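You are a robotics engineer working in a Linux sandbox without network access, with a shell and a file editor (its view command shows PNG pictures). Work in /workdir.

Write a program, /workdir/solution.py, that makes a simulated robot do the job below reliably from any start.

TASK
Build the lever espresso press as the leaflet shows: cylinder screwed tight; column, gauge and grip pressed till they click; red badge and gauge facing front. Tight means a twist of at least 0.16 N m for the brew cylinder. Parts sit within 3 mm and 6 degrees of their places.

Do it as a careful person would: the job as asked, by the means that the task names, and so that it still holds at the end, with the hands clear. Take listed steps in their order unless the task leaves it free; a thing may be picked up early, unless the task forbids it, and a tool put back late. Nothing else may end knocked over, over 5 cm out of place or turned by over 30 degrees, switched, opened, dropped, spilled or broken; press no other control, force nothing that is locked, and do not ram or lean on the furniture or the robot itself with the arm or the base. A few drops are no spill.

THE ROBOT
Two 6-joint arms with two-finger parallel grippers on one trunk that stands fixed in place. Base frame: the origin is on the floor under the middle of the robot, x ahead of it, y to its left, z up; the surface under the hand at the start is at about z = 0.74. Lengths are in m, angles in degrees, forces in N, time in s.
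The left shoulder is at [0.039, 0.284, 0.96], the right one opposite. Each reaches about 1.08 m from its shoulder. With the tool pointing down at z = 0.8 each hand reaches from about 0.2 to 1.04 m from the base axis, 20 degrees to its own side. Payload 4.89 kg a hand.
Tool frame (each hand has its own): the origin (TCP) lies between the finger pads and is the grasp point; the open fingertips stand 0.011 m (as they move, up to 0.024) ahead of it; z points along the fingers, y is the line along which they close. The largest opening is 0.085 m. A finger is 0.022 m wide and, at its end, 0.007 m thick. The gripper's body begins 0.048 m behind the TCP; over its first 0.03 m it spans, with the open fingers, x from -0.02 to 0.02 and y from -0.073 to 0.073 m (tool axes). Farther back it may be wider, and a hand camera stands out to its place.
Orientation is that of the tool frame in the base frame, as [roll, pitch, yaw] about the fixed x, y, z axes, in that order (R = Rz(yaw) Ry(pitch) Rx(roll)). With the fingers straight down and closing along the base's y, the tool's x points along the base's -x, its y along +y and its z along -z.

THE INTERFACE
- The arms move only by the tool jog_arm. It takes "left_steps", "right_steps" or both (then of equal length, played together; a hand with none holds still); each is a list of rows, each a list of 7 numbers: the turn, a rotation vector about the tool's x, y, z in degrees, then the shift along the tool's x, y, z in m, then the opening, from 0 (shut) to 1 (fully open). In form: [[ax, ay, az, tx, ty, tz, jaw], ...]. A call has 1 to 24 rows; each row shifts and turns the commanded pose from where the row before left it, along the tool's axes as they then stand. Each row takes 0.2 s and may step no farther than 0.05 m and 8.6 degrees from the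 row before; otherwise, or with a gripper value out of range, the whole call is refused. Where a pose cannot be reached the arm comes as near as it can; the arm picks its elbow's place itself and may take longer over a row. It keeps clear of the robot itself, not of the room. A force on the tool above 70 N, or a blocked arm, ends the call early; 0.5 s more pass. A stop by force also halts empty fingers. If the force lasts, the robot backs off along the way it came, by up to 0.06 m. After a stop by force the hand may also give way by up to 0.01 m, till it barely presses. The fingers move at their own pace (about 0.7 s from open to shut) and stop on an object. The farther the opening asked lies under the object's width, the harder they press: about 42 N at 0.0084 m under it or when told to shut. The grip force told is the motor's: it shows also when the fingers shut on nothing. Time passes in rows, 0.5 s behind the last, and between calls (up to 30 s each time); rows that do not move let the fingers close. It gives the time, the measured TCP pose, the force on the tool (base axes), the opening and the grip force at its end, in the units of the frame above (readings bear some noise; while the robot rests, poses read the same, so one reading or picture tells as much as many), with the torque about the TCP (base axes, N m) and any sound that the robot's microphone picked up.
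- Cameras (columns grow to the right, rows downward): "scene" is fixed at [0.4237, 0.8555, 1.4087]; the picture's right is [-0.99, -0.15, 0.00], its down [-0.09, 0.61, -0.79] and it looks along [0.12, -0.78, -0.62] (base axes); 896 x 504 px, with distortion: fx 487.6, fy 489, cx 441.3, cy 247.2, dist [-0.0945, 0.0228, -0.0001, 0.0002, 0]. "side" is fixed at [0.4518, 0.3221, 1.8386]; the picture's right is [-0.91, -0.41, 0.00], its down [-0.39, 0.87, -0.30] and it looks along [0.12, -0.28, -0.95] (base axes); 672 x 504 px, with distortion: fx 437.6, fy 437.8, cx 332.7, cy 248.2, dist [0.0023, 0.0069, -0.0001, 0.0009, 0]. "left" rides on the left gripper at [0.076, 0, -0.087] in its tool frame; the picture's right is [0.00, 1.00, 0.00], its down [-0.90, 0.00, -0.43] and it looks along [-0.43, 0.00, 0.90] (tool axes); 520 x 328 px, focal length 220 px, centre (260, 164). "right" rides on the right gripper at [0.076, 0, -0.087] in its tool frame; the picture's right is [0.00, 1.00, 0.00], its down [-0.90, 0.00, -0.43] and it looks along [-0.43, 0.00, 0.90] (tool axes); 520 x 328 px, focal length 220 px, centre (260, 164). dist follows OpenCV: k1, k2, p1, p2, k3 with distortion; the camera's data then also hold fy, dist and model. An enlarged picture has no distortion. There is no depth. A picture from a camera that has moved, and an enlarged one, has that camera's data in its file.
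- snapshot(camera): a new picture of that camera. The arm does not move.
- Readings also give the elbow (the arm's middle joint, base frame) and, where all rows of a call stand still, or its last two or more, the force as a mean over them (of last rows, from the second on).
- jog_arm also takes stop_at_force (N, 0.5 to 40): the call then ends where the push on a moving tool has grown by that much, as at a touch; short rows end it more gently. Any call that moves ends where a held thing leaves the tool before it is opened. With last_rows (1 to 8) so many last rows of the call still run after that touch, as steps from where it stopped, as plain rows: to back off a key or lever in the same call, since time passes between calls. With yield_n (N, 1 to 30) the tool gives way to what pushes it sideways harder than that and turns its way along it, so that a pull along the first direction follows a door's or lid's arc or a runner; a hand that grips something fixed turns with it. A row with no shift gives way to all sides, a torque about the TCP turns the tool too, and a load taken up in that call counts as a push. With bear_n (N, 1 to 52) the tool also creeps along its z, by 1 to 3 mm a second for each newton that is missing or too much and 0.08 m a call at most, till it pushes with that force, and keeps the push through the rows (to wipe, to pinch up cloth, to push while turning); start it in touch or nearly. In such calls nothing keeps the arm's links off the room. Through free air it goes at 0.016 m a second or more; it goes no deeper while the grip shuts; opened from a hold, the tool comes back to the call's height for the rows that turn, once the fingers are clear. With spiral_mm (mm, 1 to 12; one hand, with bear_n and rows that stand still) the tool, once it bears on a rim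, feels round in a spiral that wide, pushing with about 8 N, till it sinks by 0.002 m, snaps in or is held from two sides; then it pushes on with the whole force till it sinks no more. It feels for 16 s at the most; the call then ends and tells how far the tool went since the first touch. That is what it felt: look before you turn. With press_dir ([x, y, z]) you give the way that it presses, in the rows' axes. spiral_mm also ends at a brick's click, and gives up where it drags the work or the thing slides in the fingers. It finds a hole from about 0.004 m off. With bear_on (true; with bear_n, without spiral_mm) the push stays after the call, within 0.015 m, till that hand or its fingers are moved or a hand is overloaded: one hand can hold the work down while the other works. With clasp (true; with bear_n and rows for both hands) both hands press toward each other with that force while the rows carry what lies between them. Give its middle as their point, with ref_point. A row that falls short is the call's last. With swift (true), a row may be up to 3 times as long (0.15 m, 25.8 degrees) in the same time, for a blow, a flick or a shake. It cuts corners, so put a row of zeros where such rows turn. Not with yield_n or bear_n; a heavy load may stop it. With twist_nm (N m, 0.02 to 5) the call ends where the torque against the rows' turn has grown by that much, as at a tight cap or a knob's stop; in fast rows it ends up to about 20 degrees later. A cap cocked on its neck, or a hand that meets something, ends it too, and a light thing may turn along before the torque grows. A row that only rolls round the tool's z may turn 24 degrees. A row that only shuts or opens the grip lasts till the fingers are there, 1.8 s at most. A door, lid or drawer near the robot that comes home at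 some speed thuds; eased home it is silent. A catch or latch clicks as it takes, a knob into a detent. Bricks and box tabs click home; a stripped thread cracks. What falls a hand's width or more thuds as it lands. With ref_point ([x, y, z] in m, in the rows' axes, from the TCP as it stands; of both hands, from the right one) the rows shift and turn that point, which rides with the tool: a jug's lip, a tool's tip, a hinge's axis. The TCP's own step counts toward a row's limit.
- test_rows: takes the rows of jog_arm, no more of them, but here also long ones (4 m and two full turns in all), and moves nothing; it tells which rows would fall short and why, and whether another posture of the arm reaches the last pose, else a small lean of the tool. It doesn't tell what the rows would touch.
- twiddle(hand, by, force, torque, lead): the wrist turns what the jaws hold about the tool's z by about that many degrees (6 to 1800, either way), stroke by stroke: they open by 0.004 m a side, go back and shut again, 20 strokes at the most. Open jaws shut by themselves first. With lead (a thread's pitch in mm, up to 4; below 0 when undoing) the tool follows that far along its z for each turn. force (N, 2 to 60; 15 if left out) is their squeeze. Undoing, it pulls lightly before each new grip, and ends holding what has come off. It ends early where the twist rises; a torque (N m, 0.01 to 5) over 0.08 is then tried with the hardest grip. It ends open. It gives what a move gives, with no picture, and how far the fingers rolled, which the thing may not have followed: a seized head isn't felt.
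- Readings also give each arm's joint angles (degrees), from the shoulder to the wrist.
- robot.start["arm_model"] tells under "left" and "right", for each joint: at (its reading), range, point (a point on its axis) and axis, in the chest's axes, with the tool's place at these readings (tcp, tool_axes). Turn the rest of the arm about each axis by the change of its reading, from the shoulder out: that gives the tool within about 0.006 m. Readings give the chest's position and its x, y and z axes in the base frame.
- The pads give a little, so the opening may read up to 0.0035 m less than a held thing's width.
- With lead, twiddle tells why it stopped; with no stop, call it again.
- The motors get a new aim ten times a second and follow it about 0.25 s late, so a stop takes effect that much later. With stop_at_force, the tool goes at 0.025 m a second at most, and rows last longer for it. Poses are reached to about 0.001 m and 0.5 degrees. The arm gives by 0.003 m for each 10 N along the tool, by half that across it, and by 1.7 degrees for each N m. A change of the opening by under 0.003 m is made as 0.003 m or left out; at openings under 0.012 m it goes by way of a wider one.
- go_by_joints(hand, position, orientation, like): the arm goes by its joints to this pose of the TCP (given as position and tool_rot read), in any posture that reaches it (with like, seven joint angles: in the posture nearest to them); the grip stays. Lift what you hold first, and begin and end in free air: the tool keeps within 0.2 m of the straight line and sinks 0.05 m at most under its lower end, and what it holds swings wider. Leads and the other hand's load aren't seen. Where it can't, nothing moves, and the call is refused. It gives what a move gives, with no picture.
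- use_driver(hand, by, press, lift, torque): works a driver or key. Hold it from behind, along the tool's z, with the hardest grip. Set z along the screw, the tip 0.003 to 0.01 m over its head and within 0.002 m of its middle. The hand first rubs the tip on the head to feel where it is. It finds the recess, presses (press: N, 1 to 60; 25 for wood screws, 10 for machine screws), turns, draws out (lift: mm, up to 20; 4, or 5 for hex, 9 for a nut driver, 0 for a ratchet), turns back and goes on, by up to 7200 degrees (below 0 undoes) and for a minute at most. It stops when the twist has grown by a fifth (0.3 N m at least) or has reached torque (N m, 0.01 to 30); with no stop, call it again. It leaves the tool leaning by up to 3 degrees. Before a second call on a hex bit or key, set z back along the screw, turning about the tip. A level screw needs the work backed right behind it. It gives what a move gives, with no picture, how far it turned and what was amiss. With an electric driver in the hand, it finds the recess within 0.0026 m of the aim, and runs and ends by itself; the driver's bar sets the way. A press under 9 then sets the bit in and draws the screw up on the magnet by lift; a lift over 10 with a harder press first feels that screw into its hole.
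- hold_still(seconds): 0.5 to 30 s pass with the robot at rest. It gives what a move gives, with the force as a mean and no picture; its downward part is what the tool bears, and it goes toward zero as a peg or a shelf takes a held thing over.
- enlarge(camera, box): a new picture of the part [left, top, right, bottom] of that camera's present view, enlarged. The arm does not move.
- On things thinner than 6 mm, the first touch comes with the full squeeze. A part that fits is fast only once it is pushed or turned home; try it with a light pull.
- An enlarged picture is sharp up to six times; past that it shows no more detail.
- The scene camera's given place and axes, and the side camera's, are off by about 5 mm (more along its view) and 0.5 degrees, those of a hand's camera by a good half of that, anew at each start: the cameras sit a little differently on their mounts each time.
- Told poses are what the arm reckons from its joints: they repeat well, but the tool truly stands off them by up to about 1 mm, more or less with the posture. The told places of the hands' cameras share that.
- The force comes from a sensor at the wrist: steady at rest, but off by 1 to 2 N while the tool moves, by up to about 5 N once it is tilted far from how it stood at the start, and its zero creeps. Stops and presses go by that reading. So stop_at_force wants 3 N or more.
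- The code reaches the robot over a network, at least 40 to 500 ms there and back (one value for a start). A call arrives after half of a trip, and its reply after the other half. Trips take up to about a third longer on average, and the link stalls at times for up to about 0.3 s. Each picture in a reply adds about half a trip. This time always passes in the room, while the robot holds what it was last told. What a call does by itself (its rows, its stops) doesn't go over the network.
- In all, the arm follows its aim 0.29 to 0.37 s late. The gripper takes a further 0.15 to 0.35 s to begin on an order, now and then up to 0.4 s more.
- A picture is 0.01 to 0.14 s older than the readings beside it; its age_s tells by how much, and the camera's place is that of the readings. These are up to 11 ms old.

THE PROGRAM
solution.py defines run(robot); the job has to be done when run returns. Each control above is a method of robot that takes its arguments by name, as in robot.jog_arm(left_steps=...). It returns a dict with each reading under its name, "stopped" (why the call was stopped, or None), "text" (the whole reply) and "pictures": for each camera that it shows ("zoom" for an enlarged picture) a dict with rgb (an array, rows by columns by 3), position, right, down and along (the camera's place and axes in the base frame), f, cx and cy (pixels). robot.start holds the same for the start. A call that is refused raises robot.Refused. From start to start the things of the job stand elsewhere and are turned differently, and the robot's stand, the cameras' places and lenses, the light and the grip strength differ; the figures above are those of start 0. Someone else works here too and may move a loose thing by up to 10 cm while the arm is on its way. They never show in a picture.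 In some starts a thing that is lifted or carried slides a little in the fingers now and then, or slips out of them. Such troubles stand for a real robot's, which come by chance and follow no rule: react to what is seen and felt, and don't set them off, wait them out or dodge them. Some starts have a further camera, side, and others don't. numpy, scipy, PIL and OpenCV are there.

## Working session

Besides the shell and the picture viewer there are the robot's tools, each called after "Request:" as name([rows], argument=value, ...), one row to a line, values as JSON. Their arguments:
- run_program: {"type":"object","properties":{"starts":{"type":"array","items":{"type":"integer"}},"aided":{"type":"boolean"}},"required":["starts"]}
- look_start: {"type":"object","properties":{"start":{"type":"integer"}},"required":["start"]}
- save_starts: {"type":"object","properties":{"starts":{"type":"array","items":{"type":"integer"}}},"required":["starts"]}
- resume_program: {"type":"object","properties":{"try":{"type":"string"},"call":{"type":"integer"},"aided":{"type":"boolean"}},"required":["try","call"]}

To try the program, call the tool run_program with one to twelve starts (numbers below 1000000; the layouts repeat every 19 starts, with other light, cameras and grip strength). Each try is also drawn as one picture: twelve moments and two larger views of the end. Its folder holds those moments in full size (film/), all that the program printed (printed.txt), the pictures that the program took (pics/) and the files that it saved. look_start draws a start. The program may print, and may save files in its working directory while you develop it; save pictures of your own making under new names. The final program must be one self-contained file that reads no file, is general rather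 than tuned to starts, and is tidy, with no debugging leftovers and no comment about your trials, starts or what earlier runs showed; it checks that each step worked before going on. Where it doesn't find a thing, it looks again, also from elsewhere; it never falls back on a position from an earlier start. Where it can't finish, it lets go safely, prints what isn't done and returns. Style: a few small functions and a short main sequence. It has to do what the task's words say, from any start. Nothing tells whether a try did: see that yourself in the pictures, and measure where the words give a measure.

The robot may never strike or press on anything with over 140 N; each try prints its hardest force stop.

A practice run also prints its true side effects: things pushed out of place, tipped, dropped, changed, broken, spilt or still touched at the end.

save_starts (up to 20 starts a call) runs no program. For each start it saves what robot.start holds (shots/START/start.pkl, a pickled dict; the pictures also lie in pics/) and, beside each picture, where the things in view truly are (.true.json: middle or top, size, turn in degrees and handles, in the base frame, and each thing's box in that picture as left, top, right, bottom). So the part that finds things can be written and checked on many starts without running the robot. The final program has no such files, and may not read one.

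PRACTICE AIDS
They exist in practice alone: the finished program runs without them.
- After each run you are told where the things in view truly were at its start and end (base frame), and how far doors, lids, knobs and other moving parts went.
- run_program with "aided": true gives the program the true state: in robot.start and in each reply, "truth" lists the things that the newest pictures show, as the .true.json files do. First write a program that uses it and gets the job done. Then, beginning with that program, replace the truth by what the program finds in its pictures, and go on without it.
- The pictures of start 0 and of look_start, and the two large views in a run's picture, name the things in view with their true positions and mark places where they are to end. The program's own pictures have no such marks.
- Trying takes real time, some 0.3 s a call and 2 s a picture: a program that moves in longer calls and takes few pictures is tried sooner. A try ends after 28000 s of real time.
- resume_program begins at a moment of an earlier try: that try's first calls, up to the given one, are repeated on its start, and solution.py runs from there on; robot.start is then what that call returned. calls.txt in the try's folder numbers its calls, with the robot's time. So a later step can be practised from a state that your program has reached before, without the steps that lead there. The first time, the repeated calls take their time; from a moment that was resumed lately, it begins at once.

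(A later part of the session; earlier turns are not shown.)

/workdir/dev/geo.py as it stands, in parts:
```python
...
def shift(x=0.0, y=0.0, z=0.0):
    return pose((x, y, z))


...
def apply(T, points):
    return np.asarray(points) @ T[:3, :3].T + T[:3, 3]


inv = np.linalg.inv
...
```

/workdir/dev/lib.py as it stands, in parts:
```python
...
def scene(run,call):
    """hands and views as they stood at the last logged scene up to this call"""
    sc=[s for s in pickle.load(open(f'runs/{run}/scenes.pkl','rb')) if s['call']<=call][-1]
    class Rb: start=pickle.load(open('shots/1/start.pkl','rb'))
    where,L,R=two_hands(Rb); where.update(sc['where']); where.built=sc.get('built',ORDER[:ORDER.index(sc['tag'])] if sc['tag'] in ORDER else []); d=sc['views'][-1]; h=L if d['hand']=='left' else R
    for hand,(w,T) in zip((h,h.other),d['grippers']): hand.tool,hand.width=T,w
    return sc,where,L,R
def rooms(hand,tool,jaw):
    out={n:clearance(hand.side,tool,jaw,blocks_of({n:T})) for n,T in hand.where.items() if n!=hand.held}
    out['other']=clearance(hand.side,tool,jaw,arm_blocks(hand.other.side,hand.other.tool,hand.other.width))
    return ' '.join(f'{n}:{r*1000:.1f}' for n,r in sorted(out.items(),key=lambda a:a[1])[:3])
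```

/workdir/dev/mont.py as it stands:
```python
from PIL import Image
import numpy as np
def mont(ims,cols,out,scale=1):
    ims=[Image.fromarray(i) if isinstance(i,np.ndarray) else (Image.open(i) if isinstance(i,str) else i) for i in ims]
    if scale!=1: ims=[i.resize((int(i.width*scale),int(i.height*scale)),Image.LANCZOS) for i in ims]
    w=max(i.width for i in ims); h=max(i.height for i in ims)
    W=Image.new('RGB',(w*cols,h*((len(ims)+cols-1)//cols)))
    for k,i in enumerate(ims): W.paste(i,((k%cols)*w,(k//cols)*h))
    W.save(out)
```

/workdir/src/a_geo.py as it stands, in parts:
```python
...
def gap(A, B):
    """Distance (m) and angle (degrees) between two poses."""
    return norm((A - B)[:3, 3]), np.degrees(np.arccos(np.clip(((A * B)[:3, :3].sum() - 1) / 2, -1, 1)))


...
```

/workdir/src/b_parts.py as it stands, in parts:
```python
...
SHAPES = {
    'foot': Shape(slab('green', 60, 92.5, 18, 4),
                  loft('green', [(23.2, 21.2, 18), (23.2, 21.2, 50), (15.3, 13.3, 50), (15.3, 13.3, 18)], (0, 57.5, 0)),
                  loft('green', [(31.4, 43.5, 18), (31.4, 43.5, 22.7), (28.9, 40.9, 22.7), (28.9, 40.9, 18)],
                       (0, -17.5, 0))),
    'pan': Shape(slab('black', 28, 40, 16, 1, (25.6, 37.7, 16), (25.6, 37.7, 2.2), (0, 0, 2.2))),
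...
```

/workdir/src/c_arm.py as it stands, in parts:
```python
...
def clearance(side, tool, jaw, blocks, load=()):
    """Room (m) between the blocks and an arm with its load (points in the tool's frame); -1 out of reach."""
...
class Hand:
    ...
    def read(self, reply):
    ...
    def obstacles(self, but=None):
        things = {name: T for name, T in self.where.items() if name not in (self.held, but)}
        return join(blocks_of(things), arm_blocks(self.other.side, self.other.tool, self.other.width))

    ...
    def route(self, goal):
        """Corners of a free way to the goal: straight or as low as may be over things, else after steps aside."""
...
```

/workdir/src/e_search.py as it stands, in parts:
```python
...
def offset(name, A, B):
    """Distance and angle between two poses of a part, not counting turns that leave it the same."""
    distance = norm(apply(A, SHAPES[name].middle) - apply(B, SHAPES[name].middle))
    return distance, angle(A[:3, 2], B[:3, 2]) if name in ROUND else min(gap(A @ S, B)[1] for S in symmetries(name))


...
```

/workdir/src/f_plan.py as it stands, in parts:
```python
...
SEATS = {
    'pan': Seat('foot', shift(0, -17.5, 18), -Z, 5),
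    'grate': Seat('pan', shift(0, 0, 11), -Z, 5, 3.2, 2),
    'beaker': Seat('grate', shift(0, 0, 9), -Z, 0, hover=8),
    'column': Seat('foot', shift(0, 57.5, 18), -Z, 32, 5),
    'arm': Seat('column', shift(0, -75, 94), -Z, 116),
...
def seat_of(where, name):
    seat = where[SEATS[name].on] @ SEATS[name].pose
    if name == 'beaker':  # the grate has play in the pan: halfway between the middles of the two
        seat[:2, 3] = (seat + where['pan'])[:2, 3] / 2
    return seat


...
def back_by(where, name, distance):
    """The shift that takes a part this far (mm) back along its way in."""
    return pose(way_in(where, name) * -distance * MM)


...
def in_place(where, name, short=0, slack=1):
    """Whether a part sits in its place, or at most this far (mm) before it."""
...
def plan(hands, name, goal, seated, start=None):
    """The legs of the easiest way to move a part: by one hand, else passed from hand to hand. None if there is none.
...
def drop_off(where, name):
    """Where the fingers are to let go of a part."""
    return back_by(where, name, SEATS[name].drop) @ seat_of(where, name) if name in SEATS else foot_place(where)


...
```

```bash
cd /workdir && cat src/g_look.py src/b_parts.py; cat dev/dbg.py dev/mk.sh dev/final.sh dev/x61.py
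```

```text
# ---------------------------------------------------------------- looking round

def survey(hands):
    """Pictures of the whole table from above."""
    views = []
    for hand in hands[::-1]:
        hand.park()
    for hand in (hand for hand in hands if not hand.held):
        lanes = (0.42, 0.15) if hand.side > 0 else (-0.35, -0.1)
        hand.jaw = 85
        stops = [(x, y, ahead) for y, order in zip(lanes, (1, -1))
                 for x, ahead in ((0.3, 0.1), (0.5, 0.1), (0.7, 0.1), (0.7, 0.3))[::order]]
        for x, y, ahead in stops:
            eye = np.array([x, y, 1.18])
            hand.slide(aim(eye, eye + (ahead, 0, -0.44)), still=2)
            views.append(View(hand.robot.enlarge(camera=hand.name, box=[87, 20, 433, 238])['pictures']['zoom'], hand))
        hand.park()
        pixels = np.vstack([view.rgb.reshape(-1, 3)[::50] for view in views if view.hand is hand])
        hand.table_colour = np.median(np.log(pixels + 4.0), 0)
    return views


def calibrate(hands, views):
    """Learns how the cameras truly sit on the hands, by looking at the foot with the wrists turned in three ways."""
    where, close = hands[0].where, []
    for hand in hands:
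        for up, distance, count in ((Y, 0.22, 1), (X, 0.36, 2), (-Y, 0.22, 1)):
            close += look(hand, middle_of(where, 'foot'), 0.11, count, distance, ups=(up,))
        hand.park()
    fit(views + close, where, [[name] for name in ('foot', *BOARDS)], (16, 10, 6, 3, 2, 1), FLAT, (0.6, 4), True)


def explore(hands):
    """Finds everything on the table, with a closer look at what did not show well."""
    where, views = hands[0].where, survey(hands)
    find_furniture(views, where)
    calibrate(hands, views)
    doubtful = find_parts(views, where, list(RESTS)[1:])
    LOG(f'doubtful {doubtful}')  #D
    for name in doubtful:
        with suppress(*MISHAPS):  # it is sought again when its turn comes
            locate(hands, name)


def views_of(hands, centre, radius, count, distance, slants=(25, 38, 12), name=None):
    """Views of a place by the nearer of the empty hands, and by the other where that one does not get there."""
    views = []
    for hand in sorted(hands, key=lambda hand: abs(centre[1] - 0.3 * hand.side)):
        if len(views) < count and not hand.held:
            if not hand.other.held:
                hand.other.park()
            views += look(hand, centre, radius, count - len(views), distance, slants, name=name)
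    return views


def inspect(hands, name):
    """Looks for a part close to where it is thought to be, till two looks agree. Tells whether it showed."""
    where = hands[0].where
    first, count = where[name], 3 if name in ('pin', 'grip') else 2
    for _ in range(3):
        before = where[name]
        views = views_of(hands, middle_of(where, name), SHAPES[name].radius + 0.015, count, 0.3, (25, 38, 12, 55), name)
        share, colours = find_near(views, where, name) if views else (0, 0)
        LOG(f'inspect {share:.2f} {colours:.2f}', views, [name], before)  #D
        if share < 0.5 or colours < 0.15:
            break
        if max(np.divide(offset(name, before, where[name]), (0.012, 25))) < 1:
            return True
    where[name] = first
    return False


def locate(hands, name):
    """Finds a part where it was seen last, else in the mouth of its seat, else round about, else anywhere."""
    where = hands[0].where
    last, centre = where[name], middle_of(where, name) * (1, 1, 0) + Z * BOARD
    for T in [last, *part_way_in(where, name)[-1:]]:
        where[name] = T
        if inspect(hands, name):
            return
    for radius in (0.2, None, 0.28, None):
        views = views_of(hands, centre, radius, 3, 0.38) if radius else survey(hands)
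        LOG('wide', views, [name])  #D
        for spot in strange_spots(views, where, name) if views else ():
            LOG(f'spot {spot}')  #D
            where[name] = pose(spot * (1, 1, 0)) @ resting(name, RESTS[name][0], TABLE)
            if inspect(hands, name):
                return
        if views and not radius:
            unheld = set(loose_parts(where)) - {hand.held for hand in hands}
            find_parts(views, where, [other for other in RESTS if other in unheld | {name}])
            if inspect(hands, name):
                return
    where[name] = last
    raise NotFound(f'the {name} was not found')


def locate_press(hands):
    """Finds the foot anew; what has been built on it has moved with it."""
    where = hands[0].where
    before = where['foot']
    locate(hands, 'foot')
    where.update({name: where['foot'] @ inv(before) @ where[name] for name in where.built[1:]})


def regard(hand):
    """Measures anew how the held part sits in the fingers. Tells whether it showed."""
    where, name = hand.where, hand.held
    before, centre, radius = where[name], middle_of(where, name), SHAPES[name].radius + 0.02
    views = look(hand.other, centre, radius, 2, 0.3, (70, 58, 45), name=name) + [shoot(hand, centre, radius)]
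    starts = [hand.tool @ shift(z=z) @ turn(Y, a) @ hand.grasp for z in (0, 10, -10, -20) for a in range(-45, 46, 15)]
    best_fit(views, where, name, starts)
    share = polish(views, where, name)[0]
    LOG(f'regard {share:.2f}', views, [name], before)  #D
    if share < 0.45:
        where[name] = before
    hand.grasp = inv(hand.tool) @ where[name]
    return share >= 0.45


def fit_both(views, where, name, reaches):
    """Fits a part and the press, which can only slide on the table. Tells whether both showed as they should."""
    before, press = dict(where), [other for other in where.built if other != name]
    groups, doubts = [[name], press], [(3, 3, 3, 3, 3, 3), (0.01, 0.01, 0.3, 0.5, 0.5, 0.02)]
    if name == 'grip':  # the lever has play in its fork
        groups, doubts = [*groups, [press.pop(press.index('lever'))]], [*doubts, (0.1, 0.5, 1.5, 0.5, 1, 0.5)]
    shares = fit(views, where, groups, reaches, doubts, (0.15, 0.5))[0]
    LOG(f'{"check" if reaches[0] == 5 else "line up"} {shares}', views, [name, *where.built], before[name])  #D
    if min(shares[:2]) < 0.4 or back_to_front(views, where, name):
        where.update(before)
        return False
    return True


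# ---------------------------------------------------------------- the things (mm; x right, y back, z up as built)

TABLE, BOARD = 0.74, 0.749
SHAPES = {
    'foot': Shape(slab('green', 60, 92.5, 18, 4),
                  loft('green', [(23.2, 21.2, 18), (23.2, 21.2, 50), (15.3, 13.3, 50), (15.3, 13.3, 18)], (0, 57.5, 0)),
                  loft('green', [(31.4, 43.5, 18), (31.4, 43.5, 22.7), (28.9, 40.9, 22.7), (28.9, 40.9, 18)],
                       (0, -17.5, 0))),
    'pan': Shape(slab('black', 28, 40, 16, 1, (25.6, 37.7, 16), (25.6, 37.7, 2.2), (0, 0, 2.2))),
    'grate': Shape(*[box('steel', 27.8, 2.35, 5.1, 9, (0, 9.375 * i, 0)) for i in range(-4, 5)],
                   *[box('steel', 1.4, 35.5, 0, 5.1, (x, 0, 0)) for x in (-22.7, 22.7)]),
    'beaker': Shape(rod('yellow', [(18.1, 0), (20.7, 3.7), (26, 15.4), (26, 50.3), (23, 50.3), (23, 15.4), (17, 3.8)])),
    'column': Shape(box('steel', 14.9, 12.8, 0, 186), box('black', 19.8, 17.8, 86, 93.8),
                    *[box('steel', 4.3, 12.8, 186, 210, (x, 0, 0)) for x in (-10.6, 10.6)],
                    box('steel', 6.3, 1.4, 186, 210, (0, 11.4, 0)), box('red', 9, 0.3, 48, 76, (0, -13, 0)),
                    *[rod('black', [(3.3, x - 4.3), (3.3, x + 4.3)], (0, 0, 198), X) for x in (-10.6, 10.6)]),
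    'arm': Shape(loft('green', [(21.1, 19.2, 0), (21.1, 19.2, 34), (15.3, 13.3, 34), (15.3, 13.3, 0)], (0, 75, 0)),
                 loft('green', [(32.5, 0), (32.5, 20), (29.7, 20), (29.7, 13.2), (21.4, 13.2), (21.4, 0)]),
                 box('green', 11.8, 13, 0, 13.9, (0, 43, 0)), box('green', 17, 7.8, 0, 10.7, (47.7, 0, 0)),
                 loft('brass', [(8, 10.7), (8, 20), (4.2, 20), (3.3, 10.7)], (56, 0, 0))),
    'basket': Shape(rod('steel', [(20.6, 0), (20.6, 22), (24.7, 22), (24.7, 31), (18, 31), (18, 4)])),
    'plate': Shape(rod('brass', [(16.7, 0), (16.7, 5), (23.6, 5), (23.6, 9)])),
    'cylinder': Shape(loft('copper', [(28.7, 0), (28.7, 17), (25.6, 17), (25.6, 55), (24.6, 56), (20.6, 56),
                                      (19.6, 55), (19.6, 0)])),
    'sleeve': Shape(loft('black', [(29.5, 0), (29.5, 30), (26.1, 30), (26.1, 0)])),
    'piston': Shape(rod('black', [(19.1, 0), (19.1, 13), (7.4, 13), (7.4, 64), (6.5, 65)]),
                    *[loft('red', [(19.15, z), (19.15, z + 2.2)]) for z in (3.2, 7.4)]),
    'gauge': Shape(rod('steel', [(2.9, 0), (2.9, 8), (7, 8), (7, 20)]),
                   rod('steel', [(19.1, -9), (20.1, -8), (20.1, 8), (19.1, 9)], (0, 0, 38), Y)),
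    'lever': Shape(box('steel', 5.8, 9.6, 0, 119.5), rod('steel', [(4.85, 119.5), (4.85, 157), (4, 158)]),
                   rod('black', [(3.3, -5.8), (3.3, 5.8)], (0, 0, 9.5), X)),
    'pin': Shape(rod('brass', [(8.9, 0), (8.9, 15.5)]), rod('steel', [(3, 15.5), (3, 42.6), (2.2, 43.4)])),
    'grip': Shape(rod('brown', [(5.4, 39), (5.8, 0), (12.9, 0), (12.9, 75), (10.3, 79.4)])),
    'frame board': Shape(box('board', 130, 140, 0, 9),
                         loft('board', [(21, 19, 9), (21, 19, 34), (15.5, 13.5, 34), (15.5, 13.5, 9)], (-80, 75, 0)),
                         spacing=4 * MM),
    'lever board': Shape(box('board', 130, 140, 0, 9),
                         loft('board', [(9.5, 9), (9.5, 19), (3.3, 19), (3.3, 9)], (88.5, -2, 0)),
                         *[box('board', length, 1.3, 9, 12, (x, 110.5 + side * y, 0))
                           for x, y, length in ((72, 10.7, 9), (-63, 13.8, 36)) for side in (-1, 1)], spacing=4 * MM),
}
# What is only kept clear of: the table with the walls and shelf round it, and the leaning sheet.
BULK = {
    'table': Shape(box('wall', 50, 900, -700, 900, (650, 0, 0)), box('wall', 900, 50, -700, 900, (0, 450, 0)),
                   box('wall', 900, 150, 660, 900, (0, 260, 0)), box('wall', 900, 400, -30, 0), spacing=0.1),
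    'leaflet': Shape(*[box('paper', 220, 104 - 0.28 * z, z, z + 25, (0, 98 + 0.28 * z, 0)) for z in range(0, 275, 25)],
                     spacing=0.1),
}
BOARDS = ('frame board', 'lever board')  # from left to right
ROUND = ('beaker', 'basket', 'plate', 'cylinder', 'sleeve', 'piston', 'pin', 'grip')
TWOFOLD = ('pan', 'grate', 'lever')
# Which of its axes may point up while a thing lies loose, in the order in which the things are sought.
RESTS = {'foot': [Z], 'arm': [Z, Y / 6 - Z, X, -X - Y / 2], 'beaker': [Z, Y, -Z], 'cylinder': [Z, Y - Z / 12, -Z],
         'column': [Y, -Y, X, -X], 'grate': [Z, -Z], 'pan': [Z, -Z, X], 'grip': [Y, Z, -Z], 'lever': [Y, X],
         'basket': [Z, Y + Z / 6, -Z], 'sleeve': [Z, Y], 'plate': [Z, -Z], 'piston': [Z, Y - Z / 5],
         'gauge': [Y, -Y, X + Z / 2, -Z], 'pin': [Y, Z]}
# The dial and the badge: what tells the front of these two parts from their back.
FACES = {'gauge': np.array([(x, -9.1, 38 + z) for x, z in np.mgrid[-17:17:0.7, -17:17:0.7].reshape(2, -1).T
                            if np.hypot(x, z) < 17]),
         'column': np.mgrid[-6:6:0.5, -13.4:-13, 52:72:0.5].reshape(3, -1).T}
LETTERING = np.linspace((-22, -77, 18), (22, -77, 18), 12) * MM  # on the foot
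# Mean and spread of log(red / green), log(blue / green) and log brightness, against the table's.
COLOURS = {'wood': (0.09, -0.04, 0.1, 0.04, 0.05, 0.25), 'board': (-0.17, 0.23, 0.15, 0.03, 0.04, 0.25),
           'steel': (-0.09, 0.18, 0.45, 0.05, 0.06, 0.45), 'black': (-0.08, 0.18, -0.75, 0.07, 0.07, 0.3),
           'green': (-0.5, -0.02, -0.1, 0.16, 0.1, 0.4), 'yellow': (0.07, -0.9, 0.05, 0.1, 0.45, 0.4),
           'brass': (0.1, -0.65, 0.15, 0.13, 0.2, 0.5), 'brown': (0.23, -0.05, -0.35, 0.08, 0.1, 0.3),
           'copper': (0.4, -0.2, -0.25, 0.15, 0.15, 0.5), 'red': (0.8, -0.1, -0.6, 0.33, 0.25, 0.55),
           'floor': (0.02, 0.02, -0.45, 0.03, 0.04, 0.4)}


def fingertip(width):
    """How far (mm) the fingertips stand ahead of the tool's origin at this opening (mm)."""
    return np.sqrt(57.15 ** 2 - (width / 2 - 5) ** 2) - 32


@lru_cache(None)
def gripper(width):
    tip, w = fingertip(width), width / 2
    fingers = [solid for s in (-1, 1) for solid in (
        box('black', 11, 3.5, tip - 37.5, tip, (0, s * (w + 3.5), 0)),
        box('black', 8, 3, tip - 40, tip - 7, (0, s * (w + 10), 0)),
        box('black', 15, 16, -50, tip - 39, (0, s * (w + 17), 0)),
        box('black', 15, 15, -60, tip - 52, (0, s * (43 + width / 5), 0)))]
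    return Shape(*fingers, box('black', 21, 65 + width / 7, -100, -49), rod('black', [(42, -200), (42, -100)]),
                 box('black', 14, 17, -124, -82, (-43, 0, 0)), box('black', 32, 18, -122, -80, (69, 0, 0)),
                 spacing=3.1 * MM)


# ---- dev helpers
import pickle, time, os, traceback
np.set_printoptions(suppress=True,precision=2,linewidth=180)
TRUE={'foot':'press foot','pan':'drip pan','grate':'drip grate','beaker':'enamel beaker','column':'column','arm':'brew arm','basket':'press basket','plate':'shower plate','cylinder':'brew cylinder','sleeve':'heat sleeve','piston':'piston','gauge':'pressure gauge','lever':'lever','pin':'hinge pin','grip':'lever grip','frame board':'frame board','lever board':'lever board','leaflet':'press leaflet'}
NAME={v:k for k,v in TRUE.items()}
def from_truth(n,t):
    R=turn(Z,t['yaw'])@turn(X,t['tilt'])
    return pose(np.array(t['centre'])-R[:3,:3]@SHAPES[n].middle,R[:3,:3])
class Spy:
    """records pictures + truth"""
    me=None
    def __init__(s,robot):
        s.robot=robot; s.start=robot.start; s.Refused=robot.Refused; s.truth={}; s.log=[]; s.state={}; s.tag='explore'; s.calls=0; s.scenes=[]; s.note(robot.start); Spy.me=s
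    def note(s,r):
        for t in r.get('truth') or []:
            if t['name'] in NAME: s.truth[NAME[t['name']]]=t
        s.state.update({k:v for k,v in r.items() if k.startswith(('left_','right_','clock'))})
    def __getattr__(s,name):
        def call(**kw):
            s.calls+=1
            r=getattr(s.robot,name)(**kw); s.note(r)
            if name in('enlarge','snapshot'):
                s.log=s.log[-1:]; s.log.append(dict(tag=s.tag,hand=kw['camera'],picture=list(r['pictures'].values())[0],state=dict(s.state),truth={NAME[t['name']]:t for t in r.get('truth') or [] if t['name'] in NAME}))
            else:
                said=[l for l in r['text'].split('\n') if not l.startswith(('left_','right_','clock','chest')) and 'joints allow' not in l]
                if any(w in l for l in said for w in('sound','click','thud','crack','heard')): print(f'   [{s.calls}] SOUND',[l[:150] for l in said if 'heard' in l])
            return r
        return call
def draw(view, where, names, scale=1, gamma=0.75):
    im = cv2.resize((255 * (view.rgb / 255.) ** gamma).astype(np.uint8), None, fx=scale, fy=scale, interpolation=cv2.INTER_CUBIC)
    if names:
        uv = (view.pixels(apply(inv(view.camera), visible_edges(view, where, names)[:, :3])) + 0.5) * scale - 0.5
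        for u, v in uv:
            if abs(u) < 5000 and abs(v) < 5000: cv2.circle(im, (int(u * 16), int(v * 16)), 12, (255, 0, 255), -1, cv2.LINE_AA, 4)
    return im
def LOG(msg,views=(),names=(),before=None,text=None):
    s=Spy.me
    if s is None: return
    if views:
        where=views[0].hand.where; n=names[0]
        s.scenes.append(dict(tag=s.tag,msg=msg,call=s.calls,names=list(names),built=list(where.built),where=dict(where),truth=dict(s.truth),views=[dict(hand=v.hand.name,rgb=v.rgb,f=v.f,centre=v.centre,told=v.told,mount=v.hand.mount,grippers=[(g.width,T) for g,T in v.grippers],table_colour=v.hand.table_colour) for v in views]))
        if before is not None:
            D=inv(before)@where[n]
            msg+=f' moved {apply(D,SHAPES[n].middle)*1000-SHAPES[n].middle*1000} {Rotation.from_matrix(D[:3,:3]).as_rotvec(degrees=True)}'
        if n in s.truth and s.log and n in s.log[-1]['truth']: msg+=f' vs truth {np.round((apply(where[n],SHAPES[n].middle)-s.truth[n]["centre"])*1000,1)} tilt {s.truth[n]["tilt"]}'
        cv2.imwrite(f'v{s.calls:04d}_{s.tag}_{msg.split()[0]}.jpg',np.hstack([draw(v,where,[m for m in names if m in where]) for v in views[:3]])[...,::-1])
    if text: msg+=' '+' | '.join(l.split('; the commanded')[0].replace('the force on the tool changed by as much as was asked','force') for l in text['text'].split('\n') if l and not l.startswith(('left_','right_','clock','chest')) and 'joints allow' not in l)[:200]
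    print(f'[{s.calls}] {s.tag}: {msg}',flush=True)
def two_hands(robot):
    where=Scene()
    L,R=Hand(robot,'left',where),Hand(robot,'right',where); L.other,R.other=R,L
    return where,L,R
def replay(log):
    class Rb: start=log[0]['state']
    where,L,R=two_hands(Rb); views=[]
    for e in log:
        L.read(e['state']); R.read(e['state'])
        v=View(e['picture'],L if e['hand']=='left' else R); v.tag=e['tag']; v.truth=e['truth']; views.append(v)
    return where,L,R,views
KEEP=('jaw','mount','held','grasp','girth','table_colour','tool','width','force')
def save(hands,label):
    s=Spy.me; s.tag=label; pickle.dump((s.calls,dict(hands[0].where),[{k:getattr(h,k) for k in KEEP} for h in hands],s.state,s.truth),open(f'state_{label}.pkl','wb'))
    print(f'[{s.calls}] == {label} clock {s.state["clock"]:.0f} cpu {time.process_time():.0f}',flush=True)
def resume(hands):
    import base64
    robot=Spy.me; calls,w,hs,state,truth=pickle.loads(base64.b64decode(BLOB)); robot.calls=calls; robot.state=dict(state); robot.truth=truth
    hands[0].where.update(w)
    for h,d in zip(hands,hs): h.__dict__.update(d)
    hands[0].where.built=ORDER[:ORDER.index(FROM)] if FROM in ORDER else list(ORDER)
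    if 'SETUP' in globals(): SETUP(hands)
def report(hands):
    where=hands[0].where
    for n,t in Spy.me.truth.items():
        if n in SHAPES and norm(middle_of(where,n)[:2]-t['centre'][:2])>.012: print('WRONG',n,middle_of(where,n),t['centre'])
def dump(robot):
    for sc in robot.scenes:
        for v in sc['views']: v['rgb']=cv2.imencode('.png',v['rgb'])[1]
    pickle.dump(robot.scenes,open('scenes.pkl','wb')); robot.scenes=[]
    print(f'[{robot.calls}] == end clock {robot.state["clock"]:.0f} cpu {time.process_time():.0f}')
UNTIL=None
_g=gripper
@lru_cache(None)
def gripper(width):
    g=_g(width); g.width=width; return g
class Cam: pass
def scene_views(sc):
    out=[]; cams={}; W=Scene(); W.update(sc['where']); W.built=sc.get('built',ORDER[:ORDER.index(sc['tag'])] if sc['tag'] in ORDER else []); sc['where']=W
    for d in sc['views']:
        c=cams.setdefault(d['hand'],Cam()); c.name=d['hand']; c.mount=d['mount']; c.table_colour=d['table_colour']; c.where=W; c.other=c; c.width=85; c.tool=np.eye(4)
        v=View(dict(rgb=d['rgb'] if d['rgb'].ndim==3 else cv2.imdecode(d['rgb'],1),f=d['f'],cx=d['centre'][0]+.5,cy=d['centre'][1]+.5,position=d['told'][:3,3],down=d['told'][:3,1],along=d['told'][:3,2]),c)
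        v.grippers=[(gripper(w),T) for w,T in d['grippers']]; out.append(v)
    return out
#!/bin/bash
# mk.sh [run label [until]]  -> dev solution.py (optionally with the state to resume from)
cd /workdir; cat src/*.py dev/dbg.py $EXTRA > solution.py
if [ -n "$1" ]; then python3 - "$1" "$2" "$3" <<'P'
import sys,base64,pickle
b=open(f'runs/{sys.argv[1]}/state_{sys.argv[2]}.pkl','rb').read()
open('solution.py','a').write(f"\nBLOB={base64.b64encode(b)!r}\nFROM={sys.argv[2]!r}\nUNTIL={sys.argv[3]!r}\n"); print('resume',sys.argv[1],'call',pickle.loads(b)[0])
P
else echo -e "\nBLOB=FROM=None" >> solution.py; fi
#!/bin/bash
# the program without the development lines
cd /workdir; cat src/*.py | grep -v '  #D$' | sed 's/#F //' > solution.py; python3 -m pyflakes solution.py 2>/dev/null; python3 -c "import ast;ast.parse(open('solution.py').read())"; wc -l solution.py

def SETUP(hands):
    where=hands[0].where; where['basket']=nearest_seat(where,'basket')
    for h in hands: h.read(Spy.me.robot.start); h.jaw=h.width
    global check; real=check
    def first(hands,name):
        global assemble; assemble=keep; raise Trouble('the basket does not sit right')
    global assemble; keep=assemble; assemble=first
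```

```bash
cd /workdir && cat dev/lib.py dev/fake.py | head -80; ls runs/044_start61 | head -100; sed -n 1,60p runs/044_start61/printed.txt | cut -c1-220
```

```text
import sys,glob,os
sys.path.insert(0,'dev')
from mont import mont
exec(''.join(open(f).read() for f in sorted(glob.glob('src/*.py')))+open('dev/dbg.py').read())
np.set_printoptions(suppress=True,precision=2,linewidth=180)
def raw(run):
    truth,log=pickle.load(open(f'{run}/data.pkl','rb'))
    where,L,R,views=replay(log)
    for h in(L,R): h.table_colour=np.median(np.log(np.vstack([v.rgb.reshape(-1,3)[::50] for v in views if v.hand is h and v.tag=='survey'])+4.),0).astype(np.float32)
    return truth,where,L,R,views
def load(run):
    truth,where,L,R,views=raw(run)
    w,L.mount,R.mount=pickle.load(open('dev/gt.pkl','rb'))[run]; where.update(w)
    return truth,where,L,R,views
num=lambda r:int(r.split('start')[1])
RUNS=sorted([*glob.glob('runs/021_*'),*glob.glob('runs/022_*'),'runs/010_start1'],key=lambda r:num(r)%19)
def ortho(views,z=TABLE,low=(0.1,-0.85),high=(1.3,0.8),cell=0.003):
    size=np.rint(np.subtract(high,low)/cell).astype(int); acc=np.zeros((*size,4))
    cells=np.dstack([*(np.indices(size)*cell+np.array(low)[:,None,None]),np.full(size,z)])
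    for v in views:
        uv=v.pixels(apply(inv(v.camera),cells)).astype(np.float32); m=v.inside(uv,5)[...,None]
        acc+=np.dstack([cv2.remap(v.rgb,uv,None,cv2.INTER_LINEAR),np.ones(size)])*m
    return (acc[...,:3]/np.maximum(acc[...,3:],1)).astype(np.uint8)[::-1,::-1]
def scene(run,call):
    """hands and views as they stood at the last logged scene up to this call"""
    sc=[s for s in pickle.load(open(f'runs/{run}/scenes.pkl','rb')) if s['call']<=call][-1]
    class Rb: start=pickle.load(open('shots/1/start.pkl','rb'))
    where,L,R=two_hands(Rb); where.update(sc['where']); where.built=sc.get('built',ORDER[:ORDER.index(sc['tag'])] if sc['tag'] in ORDER else []); d=sc['views'][-1]; h=L if d['hand']=='left' else R
    for hand,(w,T) in zip((h,h.other),d['grippers']): hand.tool,hand.width=T,w
    return sc,where,L,R
def rooms(hand,tool,jaw):
    out={n:clearance(hand.side,tool,jaw,blocks_of({n:T})) for n,T in hand.where.items() if n!=hand.held}
    out['other']=clearance(hand.side,tool,jaw,arm_blocks(hand.other.side,hand.other.tool,hand.other.width))
    return ' '.join(f'{n}:{r*1000:.1f}' for n,r in sorted(out.items(),key=lambda a:a[1])[:3])
import sys,pickle,json,glob,time,numpy as np
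from scipy.spatial.transform import Rotation
class Fake:
    class Refused(Exception): pass
    def __init__(s,n):
        s.start=pickle.load(open(f'shots/{n}/start.pkl','rb')); d={}
        for f in glob.glob(f'shots/{n}/pics/*.true.json'):
            for x in json.load(open(f))['things']: d[x['name']]=x
        s.start['truth']=list(d.values()); s.st={k:v for k,v in s.start.items() if k.startswith(('left','right'))}; s.rows=0; s.calls=0
    def jog_arm(s,**kw):
        s.calls+=1
        for h in('left','right'):
            R=Rotation.from_euler('xyz',s.st[h+'_tool_rot'],degrees=True); p=np.array(s.st[h+'_position'])
            for r in kw.get(h+'_steps',[]):
                assert np.linalg.norm(r[:3])<8.6 and np.linalg.norm(r[3:6])<.05,r
                p=p+R.apply(r[3:6]); R=R*Rotation.from_rotvec(r[:3],degrees=True); s.rows+=1; s.st[h+'_grip_width']=r[6]*.085
            s.st[h+'_tool_rot']=R.as_euler('xyz',degrees=True); s.st[h+'_position']=p
        return dict(s.st,stopped=None,text='')
    def enlarge(s,camera,box): return dict(pictures={'zoom':s.start['pictures'][camera]})
calls.txt
film
film.png
pics
printed.txt
scenes.pkl
solution.py
state_basket.pkl
state_cylinder.pkl
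state_gauge.pkl
state_grip.pkl
state_lever.pkl
state_pin.pkl
state_piston.pkl
state_plate.pkl
state_review.pkl
state_sleeve.pkl
v0457_basket_inspect.jpg
v0463_basket_wide.jpg
v0467_basket_inspect.jpg
v0474_basket_inspect.jpg
v0478_basket_inspect.jpg
v0482_basket_inspect.jpg
v0486_basket_pre-grasp.jpg
v0499_basket_line.jpg
v0506_basket_line.jpg
v0519_basket_check.jpg
v0525_plate_inspect.jpg
v0528_plate_pre-grasp.jpg
v0543_plate_line.jpg
v0550_plate_line.jpg
v0561_plate_check.jpg
v0566_cylinder_inspect.jpg
v0569_cylinder_pre-grasp.jpg
v0583_cylinder_line.jpg
v0590_cylinder_line.jpg
v0640_cylinder_check.jpg
v0647_sleeve_inspect.jpg
v0650_sleeve_pre-grasp.jpg
v0661_sleeve_line.jpg
v0668_sleeve_line.jpg
v0682_sleeve_check.jpg
v0689_piston_inspect.jpg
v0692_piston_pre-grasp.jpg
v0707_piston_line.jpg
v0710_piston_line.jpg
v0723_piston_check.jpg
v0731_gauge_inspect.jpg
v0734_gauge_pre-grasp.jpg
v0747_gauge_pre-grasp.jpg
v0761_gauge_line.jpg
v0768_gauge_line.jpg
v0784_gauge_check.jpg
v0791_lever_inspect.jpg
v0795_lever_pre-grasp.jpg
v0810_lever_line.jpg
v0817_lever_line.jpg
v0834_lever_check.jpg
v0843_pin_inspect.jpg
v0846_pin_pre-grasp.jpg
v0854_pin_line.jpg
v0861_pin_line.jpg
v0877_pin_check.jpg
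v0886_grip_inspect.jpg
v0889_grip_pre-grasp.jpg
v0903_grip_line.jpg
v0910_grip_line.jpg
v0947_grip_check.jpg
v0953_review_check.jpg
v0960_review_inspect.jpg
v0965_review_pre-grasp.jpg
v0981_review_inspect.jpg
v0993_review_regard.jpg
v1004_review_inspect.jpg
v1016_review_regard.jpg
v1027_review_inspect.jpg
v1039_review_regard.jpg
v1050_review_inspect.jpg
v1065_review_regard.jpg
v1080_review_inspect.jpg
v1089_review_regard.jpg
v1100_review_inspect.jpg
v1114_review_regard.jpg
v1125_review_inspect.jpg
v1140_review_regard.jpg
v1165_review_inspect.jpg
v1175_review_pre-grasp.jpg
v1188_review_inspect.jpg
v1194_review_regard.jpg
v1210_review_inspect.jpg
v1214_review_pre-grasp.jpg
v1225_review_inspect.jpg
v1232_review_regard.jpg
[451] == basket clock 1085 cpu 0
Trouble: the basket does not sit right.
[457] basket: inspect 0.48 0.63 moved [-3.28  2.91 -0.01] [-0.    0.01 -4.59] vs truth [ 1.2 -0.1 -0.1] tilt 0
[463] basket: wide vs truth [-1.6 -3.4 -0. ] tilt 0
[463] basket: spot [0.54 0.03 0.76]
[467] basket: inspect 0.53 0.72 moved [ 27.93 -19.44  -0.03] [   0.     -0.   -138.56] vs truth [ 0.8  0.5 -0. ] tilt 0
[474] basket: inspect 0.52 0.63 moved [-0.   -0.23  0.01] [-0.   -0.   -0.11] vs truth [ 0.6  0.5 -0. ] tilt 0
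[478] basket: inspect 0.78 0.63 moved [-0.19 -4.85 15.24] [-0.79 14.02  0.28] vs truth [ 1.   0.3 -0.3] tilt 15
[482] basket: inspect 0.78 0.64 moved [-0.05 -0.35 -0.14] [ -0.1    0.12 -11.59] vs truth [ 1.1  0.6 -0.5] tilt 15
[482] basket: plan right(15,1)
[486] basket: pre-grasp 0.74 moved [-0.06  0.01 -0.34] [ 0.03  0.09 -0.  ] vs truth [ 1.2  0.6 -0.8] tilt 15
[493] basket: width 48.8 of 49.4 force [-1.3  0.3  0.4]
[499] basket: line up [0.65 0.61] moved [0.33 0.05 1.21] [ 0.51 -0.6   0.06] vs truth [-0.2 -0.2  1.3] tilt 1
[506] basket: line up [0.77 0.6 ] moved [-0.41 -0.54 -0.86] [-0.28  0.33 -0.06] vs truth [ 0.5  0.1 -0.6] tilt 1
[514] basket: advance left 4.9 [-0.4  0.3  0. ]
[519] basket: check [0.83 0.61] moved [0.3  0.53 0.1 ] [ 0.07  0.15 -0.01] vs truth [ 0.9  0.1 -0.4] tilt 1
[519] == plate clock 1095 cpu 19
[525] plate: inspect 0.81 0.84 moved [-0.23 -0.72  0.59] [-5.19  0.21 -7.64] vs truth [ 0.3 -0.2  0.8] tilt 0
[525] plate: plan right(1,1)
[528] plate: pre-grasp 0.69 moved [ 0.21  0.26 -0.03] [ 0.2 -0.2 -0. ] vs truth [0.3 0.1 0.8] tilt 0
[535] plate: width 46.9 of 47.2 force [0.1 0.2 0. ]
[543] plate: line up [0.79 0.61] moved [-0.11 -0.48 -0.75] [-0.01 -0.26 -0.12] vs truth [ 0.9 -0.3  0.4] tilt 1
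[550] plate: line up [0.76 0.58] moved [0.22 0.37 0.08] [-0.23 -0.31 -0.06] vs truth [ 0.7 -0.1 -0.3] tilt 1
[556] plate: advance left 2.0 [-0.5 -0.2 -0.3]
[561] plate: check [0.82 0.64] moved [-0.57 -0.39 -0.  ] [ 0.09 -0.33 -0.07] vs truth [ 0.5  0.4 -0.4] tilt 1
[561] == cylinder clock 1176 cpu 23
[566] cylinder: inspect 0.79 0.70 moved [-0.19  0.04 -0.8 ] [ -0.09  -0.13 -23.13] vs truth [ 0.   0.1 -0.6] tilt 0
[566] cylinder: plan right(0,1)
[569] cylinder: pre-grasp 0.78 moved [ 0.6  -0.14  0.11] [ 0.01 -0.03  0.05] vs truth [ 0.6  0.2 -0.5] tilt 0
[574] cylinder: width 50.8 of 51.2 force [-0.8 -0.4 -0.4]
[583] cylinder: line up [0.76 0.69] moved [-0.17  0.11 -0.03] [-0.06  0.01  0.37] vs truth [ 0.8 -0.  -0.1] tilt 1
[590] cylinder: line up [0.75 0.67] moved [ 0.    0.05 -0.17] [ 0.08  0.08 -0.01] vs truth [0.6 0.5 0.2] tilt 1
[593] cylinder: advance left 4.0 [-1.3  0.3 -2.1]
[603] cylinder: stroke 90 z 916.9 force [-0.8 -0.5  3. ] moment [ 0.03 -0.14  0.01] [ 0.08 -0.05  0.06] 
[608] cylinder: stroke 90 z 917.1 force [-1.9 -0.8  4.1] moment [ 0.   -0.03  0.  ] [ 0.14 -0.29  0.04] 
[612] cylinder: stroke 90 z 916.1 force [-1.3 -1.1  4. ] moment [-0.01 -0.13  0.  ] [ 0.07 -0.06  0.04] 
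[618] cylinder: stroke 90 z 916.9 force [-1.2 -0.8  2.6] moment [ 0.04 -0.07 -0.01] [ 0.16 -0.22  0.05] 
[622] cylinder: stroke 90 z 917.0 force [-1.5 -0.7  2.6] moment [ 0.08 -0.09  0.01] [ 0.1  -0.12  0.04] 
[627] cylinder: stroke 70 z 917.1 force [-0.9  0.   0.6] moment [ 0.07 -0.07 -0.01] [ 0.   -0.11 -0.12] stopped in row 16 (right hand): the torque grew by the amount asked
[635] cylinder: stroke 12 z 918.2 force [-1.3  0.6  0.2] moment [-0.02 -0.13  0.  ] [ 0.02 -0.12 -0.06] stopped in row 9 (right hand): the torque grew by the amount asked
[640] cylinder: check [0.74 0.64] moved [-0.15  0.09 -0.08] [ 0.05 -0.16  0.08] vs truth [ 0.7 -0.5  0.4] tilt 1
[640] == sleeve clock 1366 cpu 29
[647] sleeve: inspect 0.78 0.61 moved [-0.08  0.18 -1.12] [ -0.11   0.96 -45.04] vs truth [ 0.6  0.2 -0.8] tilt 0
[647] sleeve: plan right(1,1)
[650] sleeve: pre-grasp 0.73 moved [ 0.53  0.07 -0.2 ] [ 0.16 -0.07 -0.01] vs truth [ 1.   0.6 -1. ] tilt 0
[653] sleeve: width 58.4 of 59 force [-0.8 -0.3  0. ]
[661] sleeve: line up [0.69 0.68] moved [-0.24 -0.2   1.25] [-0.37 -0.75 -0.93] vs truth [0.8 0.7 0. ] tilt 1
[668] sleeve: line up [0.68 0.66] moved [ 0.15  0.25 -0.14] [ 0.1  -0.17 -0.81] vs truth [0.7 0.5 0.4] tilt 0
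[673] sleeve: advance left 0.6 [-0.7  0.2  0.4]
[682] sleeve: check [0.62 0.64] moved [ 0.36 -0.06 -0.12] [ 0.15 -0.41 -0.16] vs truth [0.9 0.7 0.3] tilt 1
[682] == piston clock 1451 cpu 35
[689] piston: inspect 0.76 0.78 moved [-0.19 -0.16 -0.13] [-0.01  0.   -8.01] vs truth [0.2 0.1 0.4] tilt 0
[689] piston: plan right(0,1)
[692] piston: pre-grasp 0.70 moved [ 0.06 -0.07  0.25] [-0.13 -0.04 -0.01] vs truth [0.3 0.1 0.7] tilt 0
[699] piston: width 14.9 of 14.8 force [-1.2  0.1 -0.1]
[707] piston: line up [0.65 0.7 ] moved [ 0.53 -0.53  0.22] [-0.2  -0.13 -0.19] vs truth [ 0.9 -0.2  0.7] tilt 1
[710] piston: line up [0.64 0.7 ] moved [ 0.15  0.23 -0.35] [ 0.02  0.24 -0.13] vs truth [ 0.9 -0.2  1.4] tilt 1
[718] piston: advance left 0.5 [-1.1  0.   0.1]
[723] piston: check [0.69 0.71] moved [ 0.56  0.45 -0.08] [-0.41 -0.2   0.24] vs truth [0.5 0.4 0.1] tilt 1
[723] == gauge clock 1533 cpu 42
```

```bash
cd /workdir && grep -n "" runs/044_start61/calls.txt | sed -n 905,960p | cut -c1-200
```

```text
905:905 2001.6 s enlarge
906:906 2003.1 s jog_arm
907:907 2004.4 s jog_arm
908:908 2010.2 s jog_arm
909:909 2011.3 s jog_arm
910:910 2013.0 s jog_arm
911:911 2015.0 s jog_arm
912:912 2015.2 s enlarge
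913:913 2020.2 s jog_arm
914:914 2022.8 s jog_arm
915:915 2023.0 s enlarge
916:916 2029.0 s jog_arm
917:917 2030.1 s jog_arm
918:918 2030.4 s enlarge
919:919 2033.9 s jog_arm
920:920 2034.1 s enlarge
921:921 2035.7 s jog_arm
922:922 2041.5 s jog_arm
923:923 2042.8 s jog_arm
924:924 2044.5 s jog_arm
925:925 2044.8 s enlarge
926:926 2050.4 s jog_arm
927:927 2052.0 s jog_arm
928:928 2055.1 s jog_arm
929:929 2057.1 s jog_arm
930:930 2057.3 s enlarge
931:931 2058.6 s jog_arm
932:932 2061.0 s jog_arm
933:933 2062.6 s jog_arm
934:934 2064.1 s jog_arm
935:935 2066.3 s jog_arm
936:936 2067.9 s jog_arm
937:937 2077.1 s jog_arm
938:938 2078.8 s jog_arm
939:939 2079.1 s enlarge
940:940 2083.2 s jog_arm
941:941 2084.3 s jog_arm
942:942 2085.6 s jog_arm
943:943 2090.9 s jog_arm
944:944 2092.1 s jog_arm
945:945 2095.8 s jog_arm
946:946 2096.1 s enlarge
947:947 2102.2 s jog_arm
948:948 2102.5 s enlarge
949:949 2104.6 s jog_arm
950:950 2106.1 s jog_arm
951:951 2108.0 s jog_arm
952:952 2109.3 s jog_arm
953:953 2113.6 s jog_arm
954:954 2114.9 s jog_arm
955:955 2117.8 s jog_arm
956:956 2119.6 s jog_arm
957:957 2119.8 s enlarge
958:958 2120.2 s enlarge
959:959 2130.3 s jog_arm
960:960 2132.2 s jog_arm
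```

```bash
cd /workdir && export OMP_NUM_THREADS=1 OPENBLAS_NUM_THREADS=1 && cat > /tmp/bk.py <<'E'
exec(open('dev/lib.py').read())
sc,where,L,R=scene('044_start61',965)
print(sc['msg'],where.built)
hands=(L,R)
print('beaker',where['beaker'][:3,3]*1000,'seat',seat_of(where,'beaker')[:3,3]*1000,'arm',where['arm'][:3,3]*1000,'basket',where['basket'][:3,3]*1000)
legs=plan(hands,'beaker',drop_off(where,'beaker'),True)
hand,hold,start,end=legs[0]
print(hand.name,start,end)
hand.tool=start; hand.width=50.8; hand.held='beaker'; hand.grasp=inv(start)@where['beaker']
seat=SEATS['beaker']
print('in place',in_place(where,'beaker',seat.depth+seat.hover,4), offset('beaker',where['beaker'],seat_of(where,'beaker')))
goal=back_by(where,'beaker',8)@end
print(gap(start,end))
load=[apply(hand.grasp,SHAPES['beaker'].hull)]
for T in (start,shift(z=8)@start,goal,end): print(clearance(hand.side,T,hand.width,hand.obstacles(),load)*1000, rooms(hand,T,hand.width))
print(hand.route(goal))
hand.tool=shift(z=8)@start
print(hand.route(goal))
E
python3 /tmp/bk.py
```

```text
pre-grasp 0.54 ['foot', 'pan', 'grate', 'column', 'arm', 'basket', 'plate', 'cylinder', 'sleeve', 'piston', 'gauge', 'lever', 'pin', 'grip']
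beaker [551.42  31.   778.26] seat [556.79  39.88 777.83] arm [556.86  40.23 850.96] basket [556.46  39.71 843.05]
left [[-0.48 -0.32  0.82  0.54]
 [-0.15  0.95  0.28  0.03]
 [-0.86  0.01 -0.51  0.82]
 [ 0.    0.    0.    1.  ]] [[-0.09  0.98  0.16  0.56]
 [ 0.5   0.18 -0.85  0.05]
 [-0.86  0.   -0.5   0.82]
 [ 0.    0.    0.    1.  ]]
in place False (np.float64(0.010209461624719012), np.float64(0.8630446124215161))
(np.float64(0.02348654911947685), np.float64(97.99511604482454))
0.2368140008596935 arm:4.7 basket:9.5 gauge:17.5
-0.8157679383551386 arm:-0.8 basket:4.5 gauge:10.8
0.6003274974234838 arm:0.6 basket:6.6 cylinder:11.3
-0.0005586347639275138 arm:5.5 basket:11.1 cylinder:11.6
None
None
```

View /workdir/runs/044_start61/v0993_review_regard.jpg

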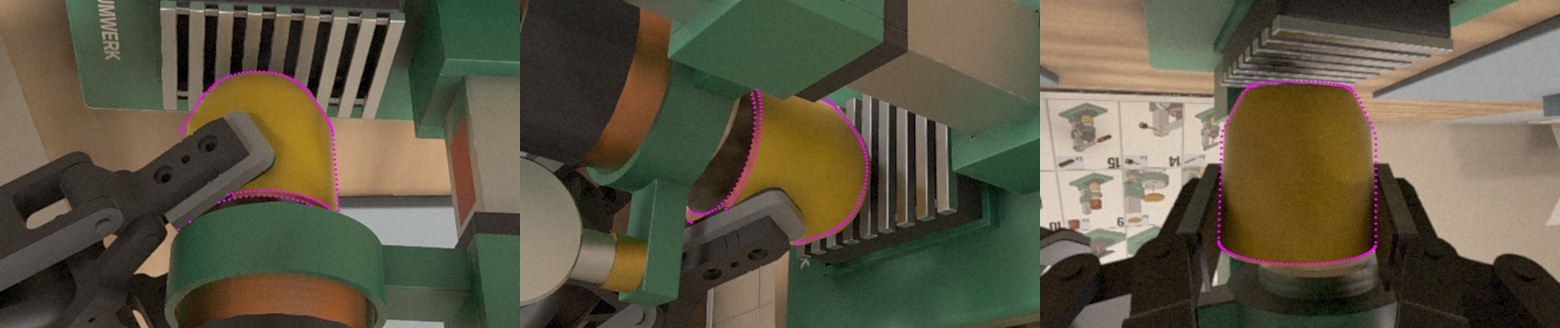

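```bash
cd /workdir && ls runs/*/state_review.pkl; sed -n 1,193p src/d_vision.py | grep -n "def \|^class" ; grep -n "def stand" -A32 src/d_vision.py; grep -n "def look" -A14 src/d_vision.py; grep -n "def symmetries" -A10 src/*.py; grep -n "def gap" -A6 src/*.py;  grep -n "def cheapest(" -A14 src/*.py
```

```text
runs/025_start5/state_review.pkl
runs/027_start13/state_review.pkl
runs/029_start10/state_review.pkl
runs/030_start11/state_review.pkl
runs/031_start31/state_review.pkl
runs/031_start33/state_review.pkl
runs/031_start35/state_review.pkl
runs/032_start34/state_review.pkl
runs/032_start36/state_review.pkl
runs/032_start37/state_review.pkl
runs/032_start38/state_review.pkl
runs/033_start39/state_review.pkl
runs/033_start40/state_review.pkl
runs/033_start44/state_review.pkl
runs/034_start45/state_review.pkl
runs/034_start46/state_review.pkl
runs/034_start47/state_review.pkl
runs/040_start60/state_review.pkl
runs/044_start61/state_review.pkl
5:class View:
8:    def __init__(self, picture, hand):
17:    def tints(self):
22:    def unblocked(self, where):
30:    def camera(self):
33:    def pixels(self, points):
36:    def inside(self, uv, margin=3):
39:    def triangles(self, where, but=BULK):
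51:def edge_profiles(view, uv, along, span):
60:def match_edges(view, points, tangents, weights, reach):
82:def visible_edges(view, where, names):
92:def edge_equations(view, edges, move, centre, reach):
104:def fit(views, where, groups, reaches, doubt=LOOSE, slack=(0.05, 0.2), calibrate=False):
141:def shoot(hand, centre, radius):
150:def aim(eye, centre, up=X):
155:def stand(hand, centre, radius, distance, slants, ups=UPS, used=(), reserved=(), name=None):
177:    def hindrance(T):
187:def look(hand, centre, radius, count, distance, slants=(25, 38, 12), ups=UPS, name=None):
155:def stand(hand, centre, radius, distance, slants, ups=UPS, used=(), reserved=(), name=None):
156-    """Brings a camera to see the ball round centre, and in it as much as may be of the named part.
157-
158-    It looks from a side unlike those used, and keeps clear of the reserved blocks.
159-    """
160-    blocks, others = join(hand.obstacles(), *reserved), hand.obstacles(but=name)
161-    skin = apply(hand.where[name], SHAPES[name].skin[:24]) if name else None
162-    options = []
163-    for ray in (turn(Z, a)[:3, :3] @ turn(Y, s)[:3, 2] for a, s in product(range(0, 360, 30), slants)):
164-        if distances(centre + np.linspace(radius + 0.02, 0.8 * distance, 12)[:, None] * ray, *blocks).min() < 0.005:
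165-            continue
166-        base = 0.004 * (sum(max(38 - angle(ray, other), 0) ** 2 for other in used) + max(20 - angle(ray, Z), 0) ** 2)
167-        if name == 'gauge':
168-            base += 2 * (abs(ray @ hand.where[name][:3, 1]) < 0.5)
169-        if name:
170-            sights = np.linspace(skin, centre + ray * distance, 30)[1:-6]
171-            base += 3 * (distances(sights.reshape(-1, 3), *others).min(0) < -MM).reshape(len(sights), -1).any(0).mean()
172-        for scale, up in product((1, 0.8, 1.25), ups):
173-            T = aim(centre + ray * distance * scale, centre, up)
174-            way, degrees = gap(hand.tool, T)
175-            options.append((base + way + 0.004 * (degrees + angle(T[:3, 2], -Z)) + 2 * abs(scale - 1), T))
176-
177-    def hindrance(T):
178-        return 0 if clearance(hand.side, T, 85, blocks) > 0.02 and hand.route(T) else np.inf
179-    best = cheapest(options, hindrance)[1]
180-    if best is not None:
181-        hand.go(best, still=2)
182-        if hand.jaw < 85 and hand.jaw < 1000 * radius:
183-            hand.set_jaw(85)
184-    return best is not None
185-
186-
187-def look(hand, centre, radius, count, distance, slants=(25, 38, 12), ups=UPS, name=None):
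187:def look(hand, centre, radius, count, distance, slants=(25, 38, 12), ups=UPS, name=None):
188-    """Views of the ball round centre from `count` different sides, as far as the hand gets there."""
189-    views = []
190-    while len(views) < count and stand(hand, centre, radius, distance, slants, ups,
191-                                       [view.told[:3, 3] - centre for view in views], name=name):
192-        views.append(shoot(hand, centre, radius))
193-    return views
src/e_search.py:175:def symmetries(name, count=24):
src/e_search.py-176-    n = count if name in ROUND else 2 if name in TWOFOLD else 1
src/e_search.py-177-    return [turn(Z, 360 * k / n) for k in range(n)]
src/e_search.py-178-
src/e_search.py-179-
src/e_search.py-180-def offset(name, A, B):
src/e_search.py-181-    """Distance and angle between two poses of a part, not counting turns that leave it the same."""
src/e_search.py-182-    distance = norm(apply(A, SHAPES[name].middle) - apply(B, SHAPES[name].middle))
src/e_search.py-183-    return distance, angle(A[:3, 2], B[:3, 2]) if name in ROUND else min(gap(A @ S, B)[1] for S in symmetries(name))
src/e_search.py-184-
src/e_search.py-185-
src/a_geo.py:85:def gap(A, B):
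src/a_geo.py-86-    """Distance (m) and angle (degrees) between two poses."""
src/a_geo.py-87-    return norm((A - B)[:3, 3]), np.degrees(np.arccos(np.clip(((A * B)[:3, :3].sum() - 1) / 2, -1, 1)))
src/a_geo.py-88-
src/a_geo.py-89-
src/a_geo.py-90-def loft(colour, rings, at=(0, 0, 0), axis=Z, corner=0):
src/a_geo.py-91-    """A solid through round (radius, z) or square (half x, half y, z) rings in mm: up outside, down inside."""
src/a_geo.py:34:def cheapest(options, surcharge):
src/a_geo.py-35-    """The (cost, option) that is least once each option's surcharge is added; the option is None if none will do."""
src/a_geo.py-36-    best = np.inf, None
src/a_geo.py-37-    for cost, option in sorted(options, key=lambda o: o[0]):
src/a_geo.py-38-        if cost >= best[0]:
src/a_geo.py-39-            break
src/a_geo.py-40-        best = min(best, (cost + surcharge(option), option), key=lambda o: o[0])
src/a_geo.py-41-    return best
src/a_geo.py-42-
src/a_geo.py-43-
src/a_geo.py-44-# ---------------------------------------------------------------- geometry
src/a_geo.py-45-
src/a_geo.py-46-def unit(v):
src/a_geo.py-47-    v = np.asarray(v, float)
src/a_geo.py-48-    return v / (norm(v, axis=-1, keepdims=True) + 1e-12)
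```

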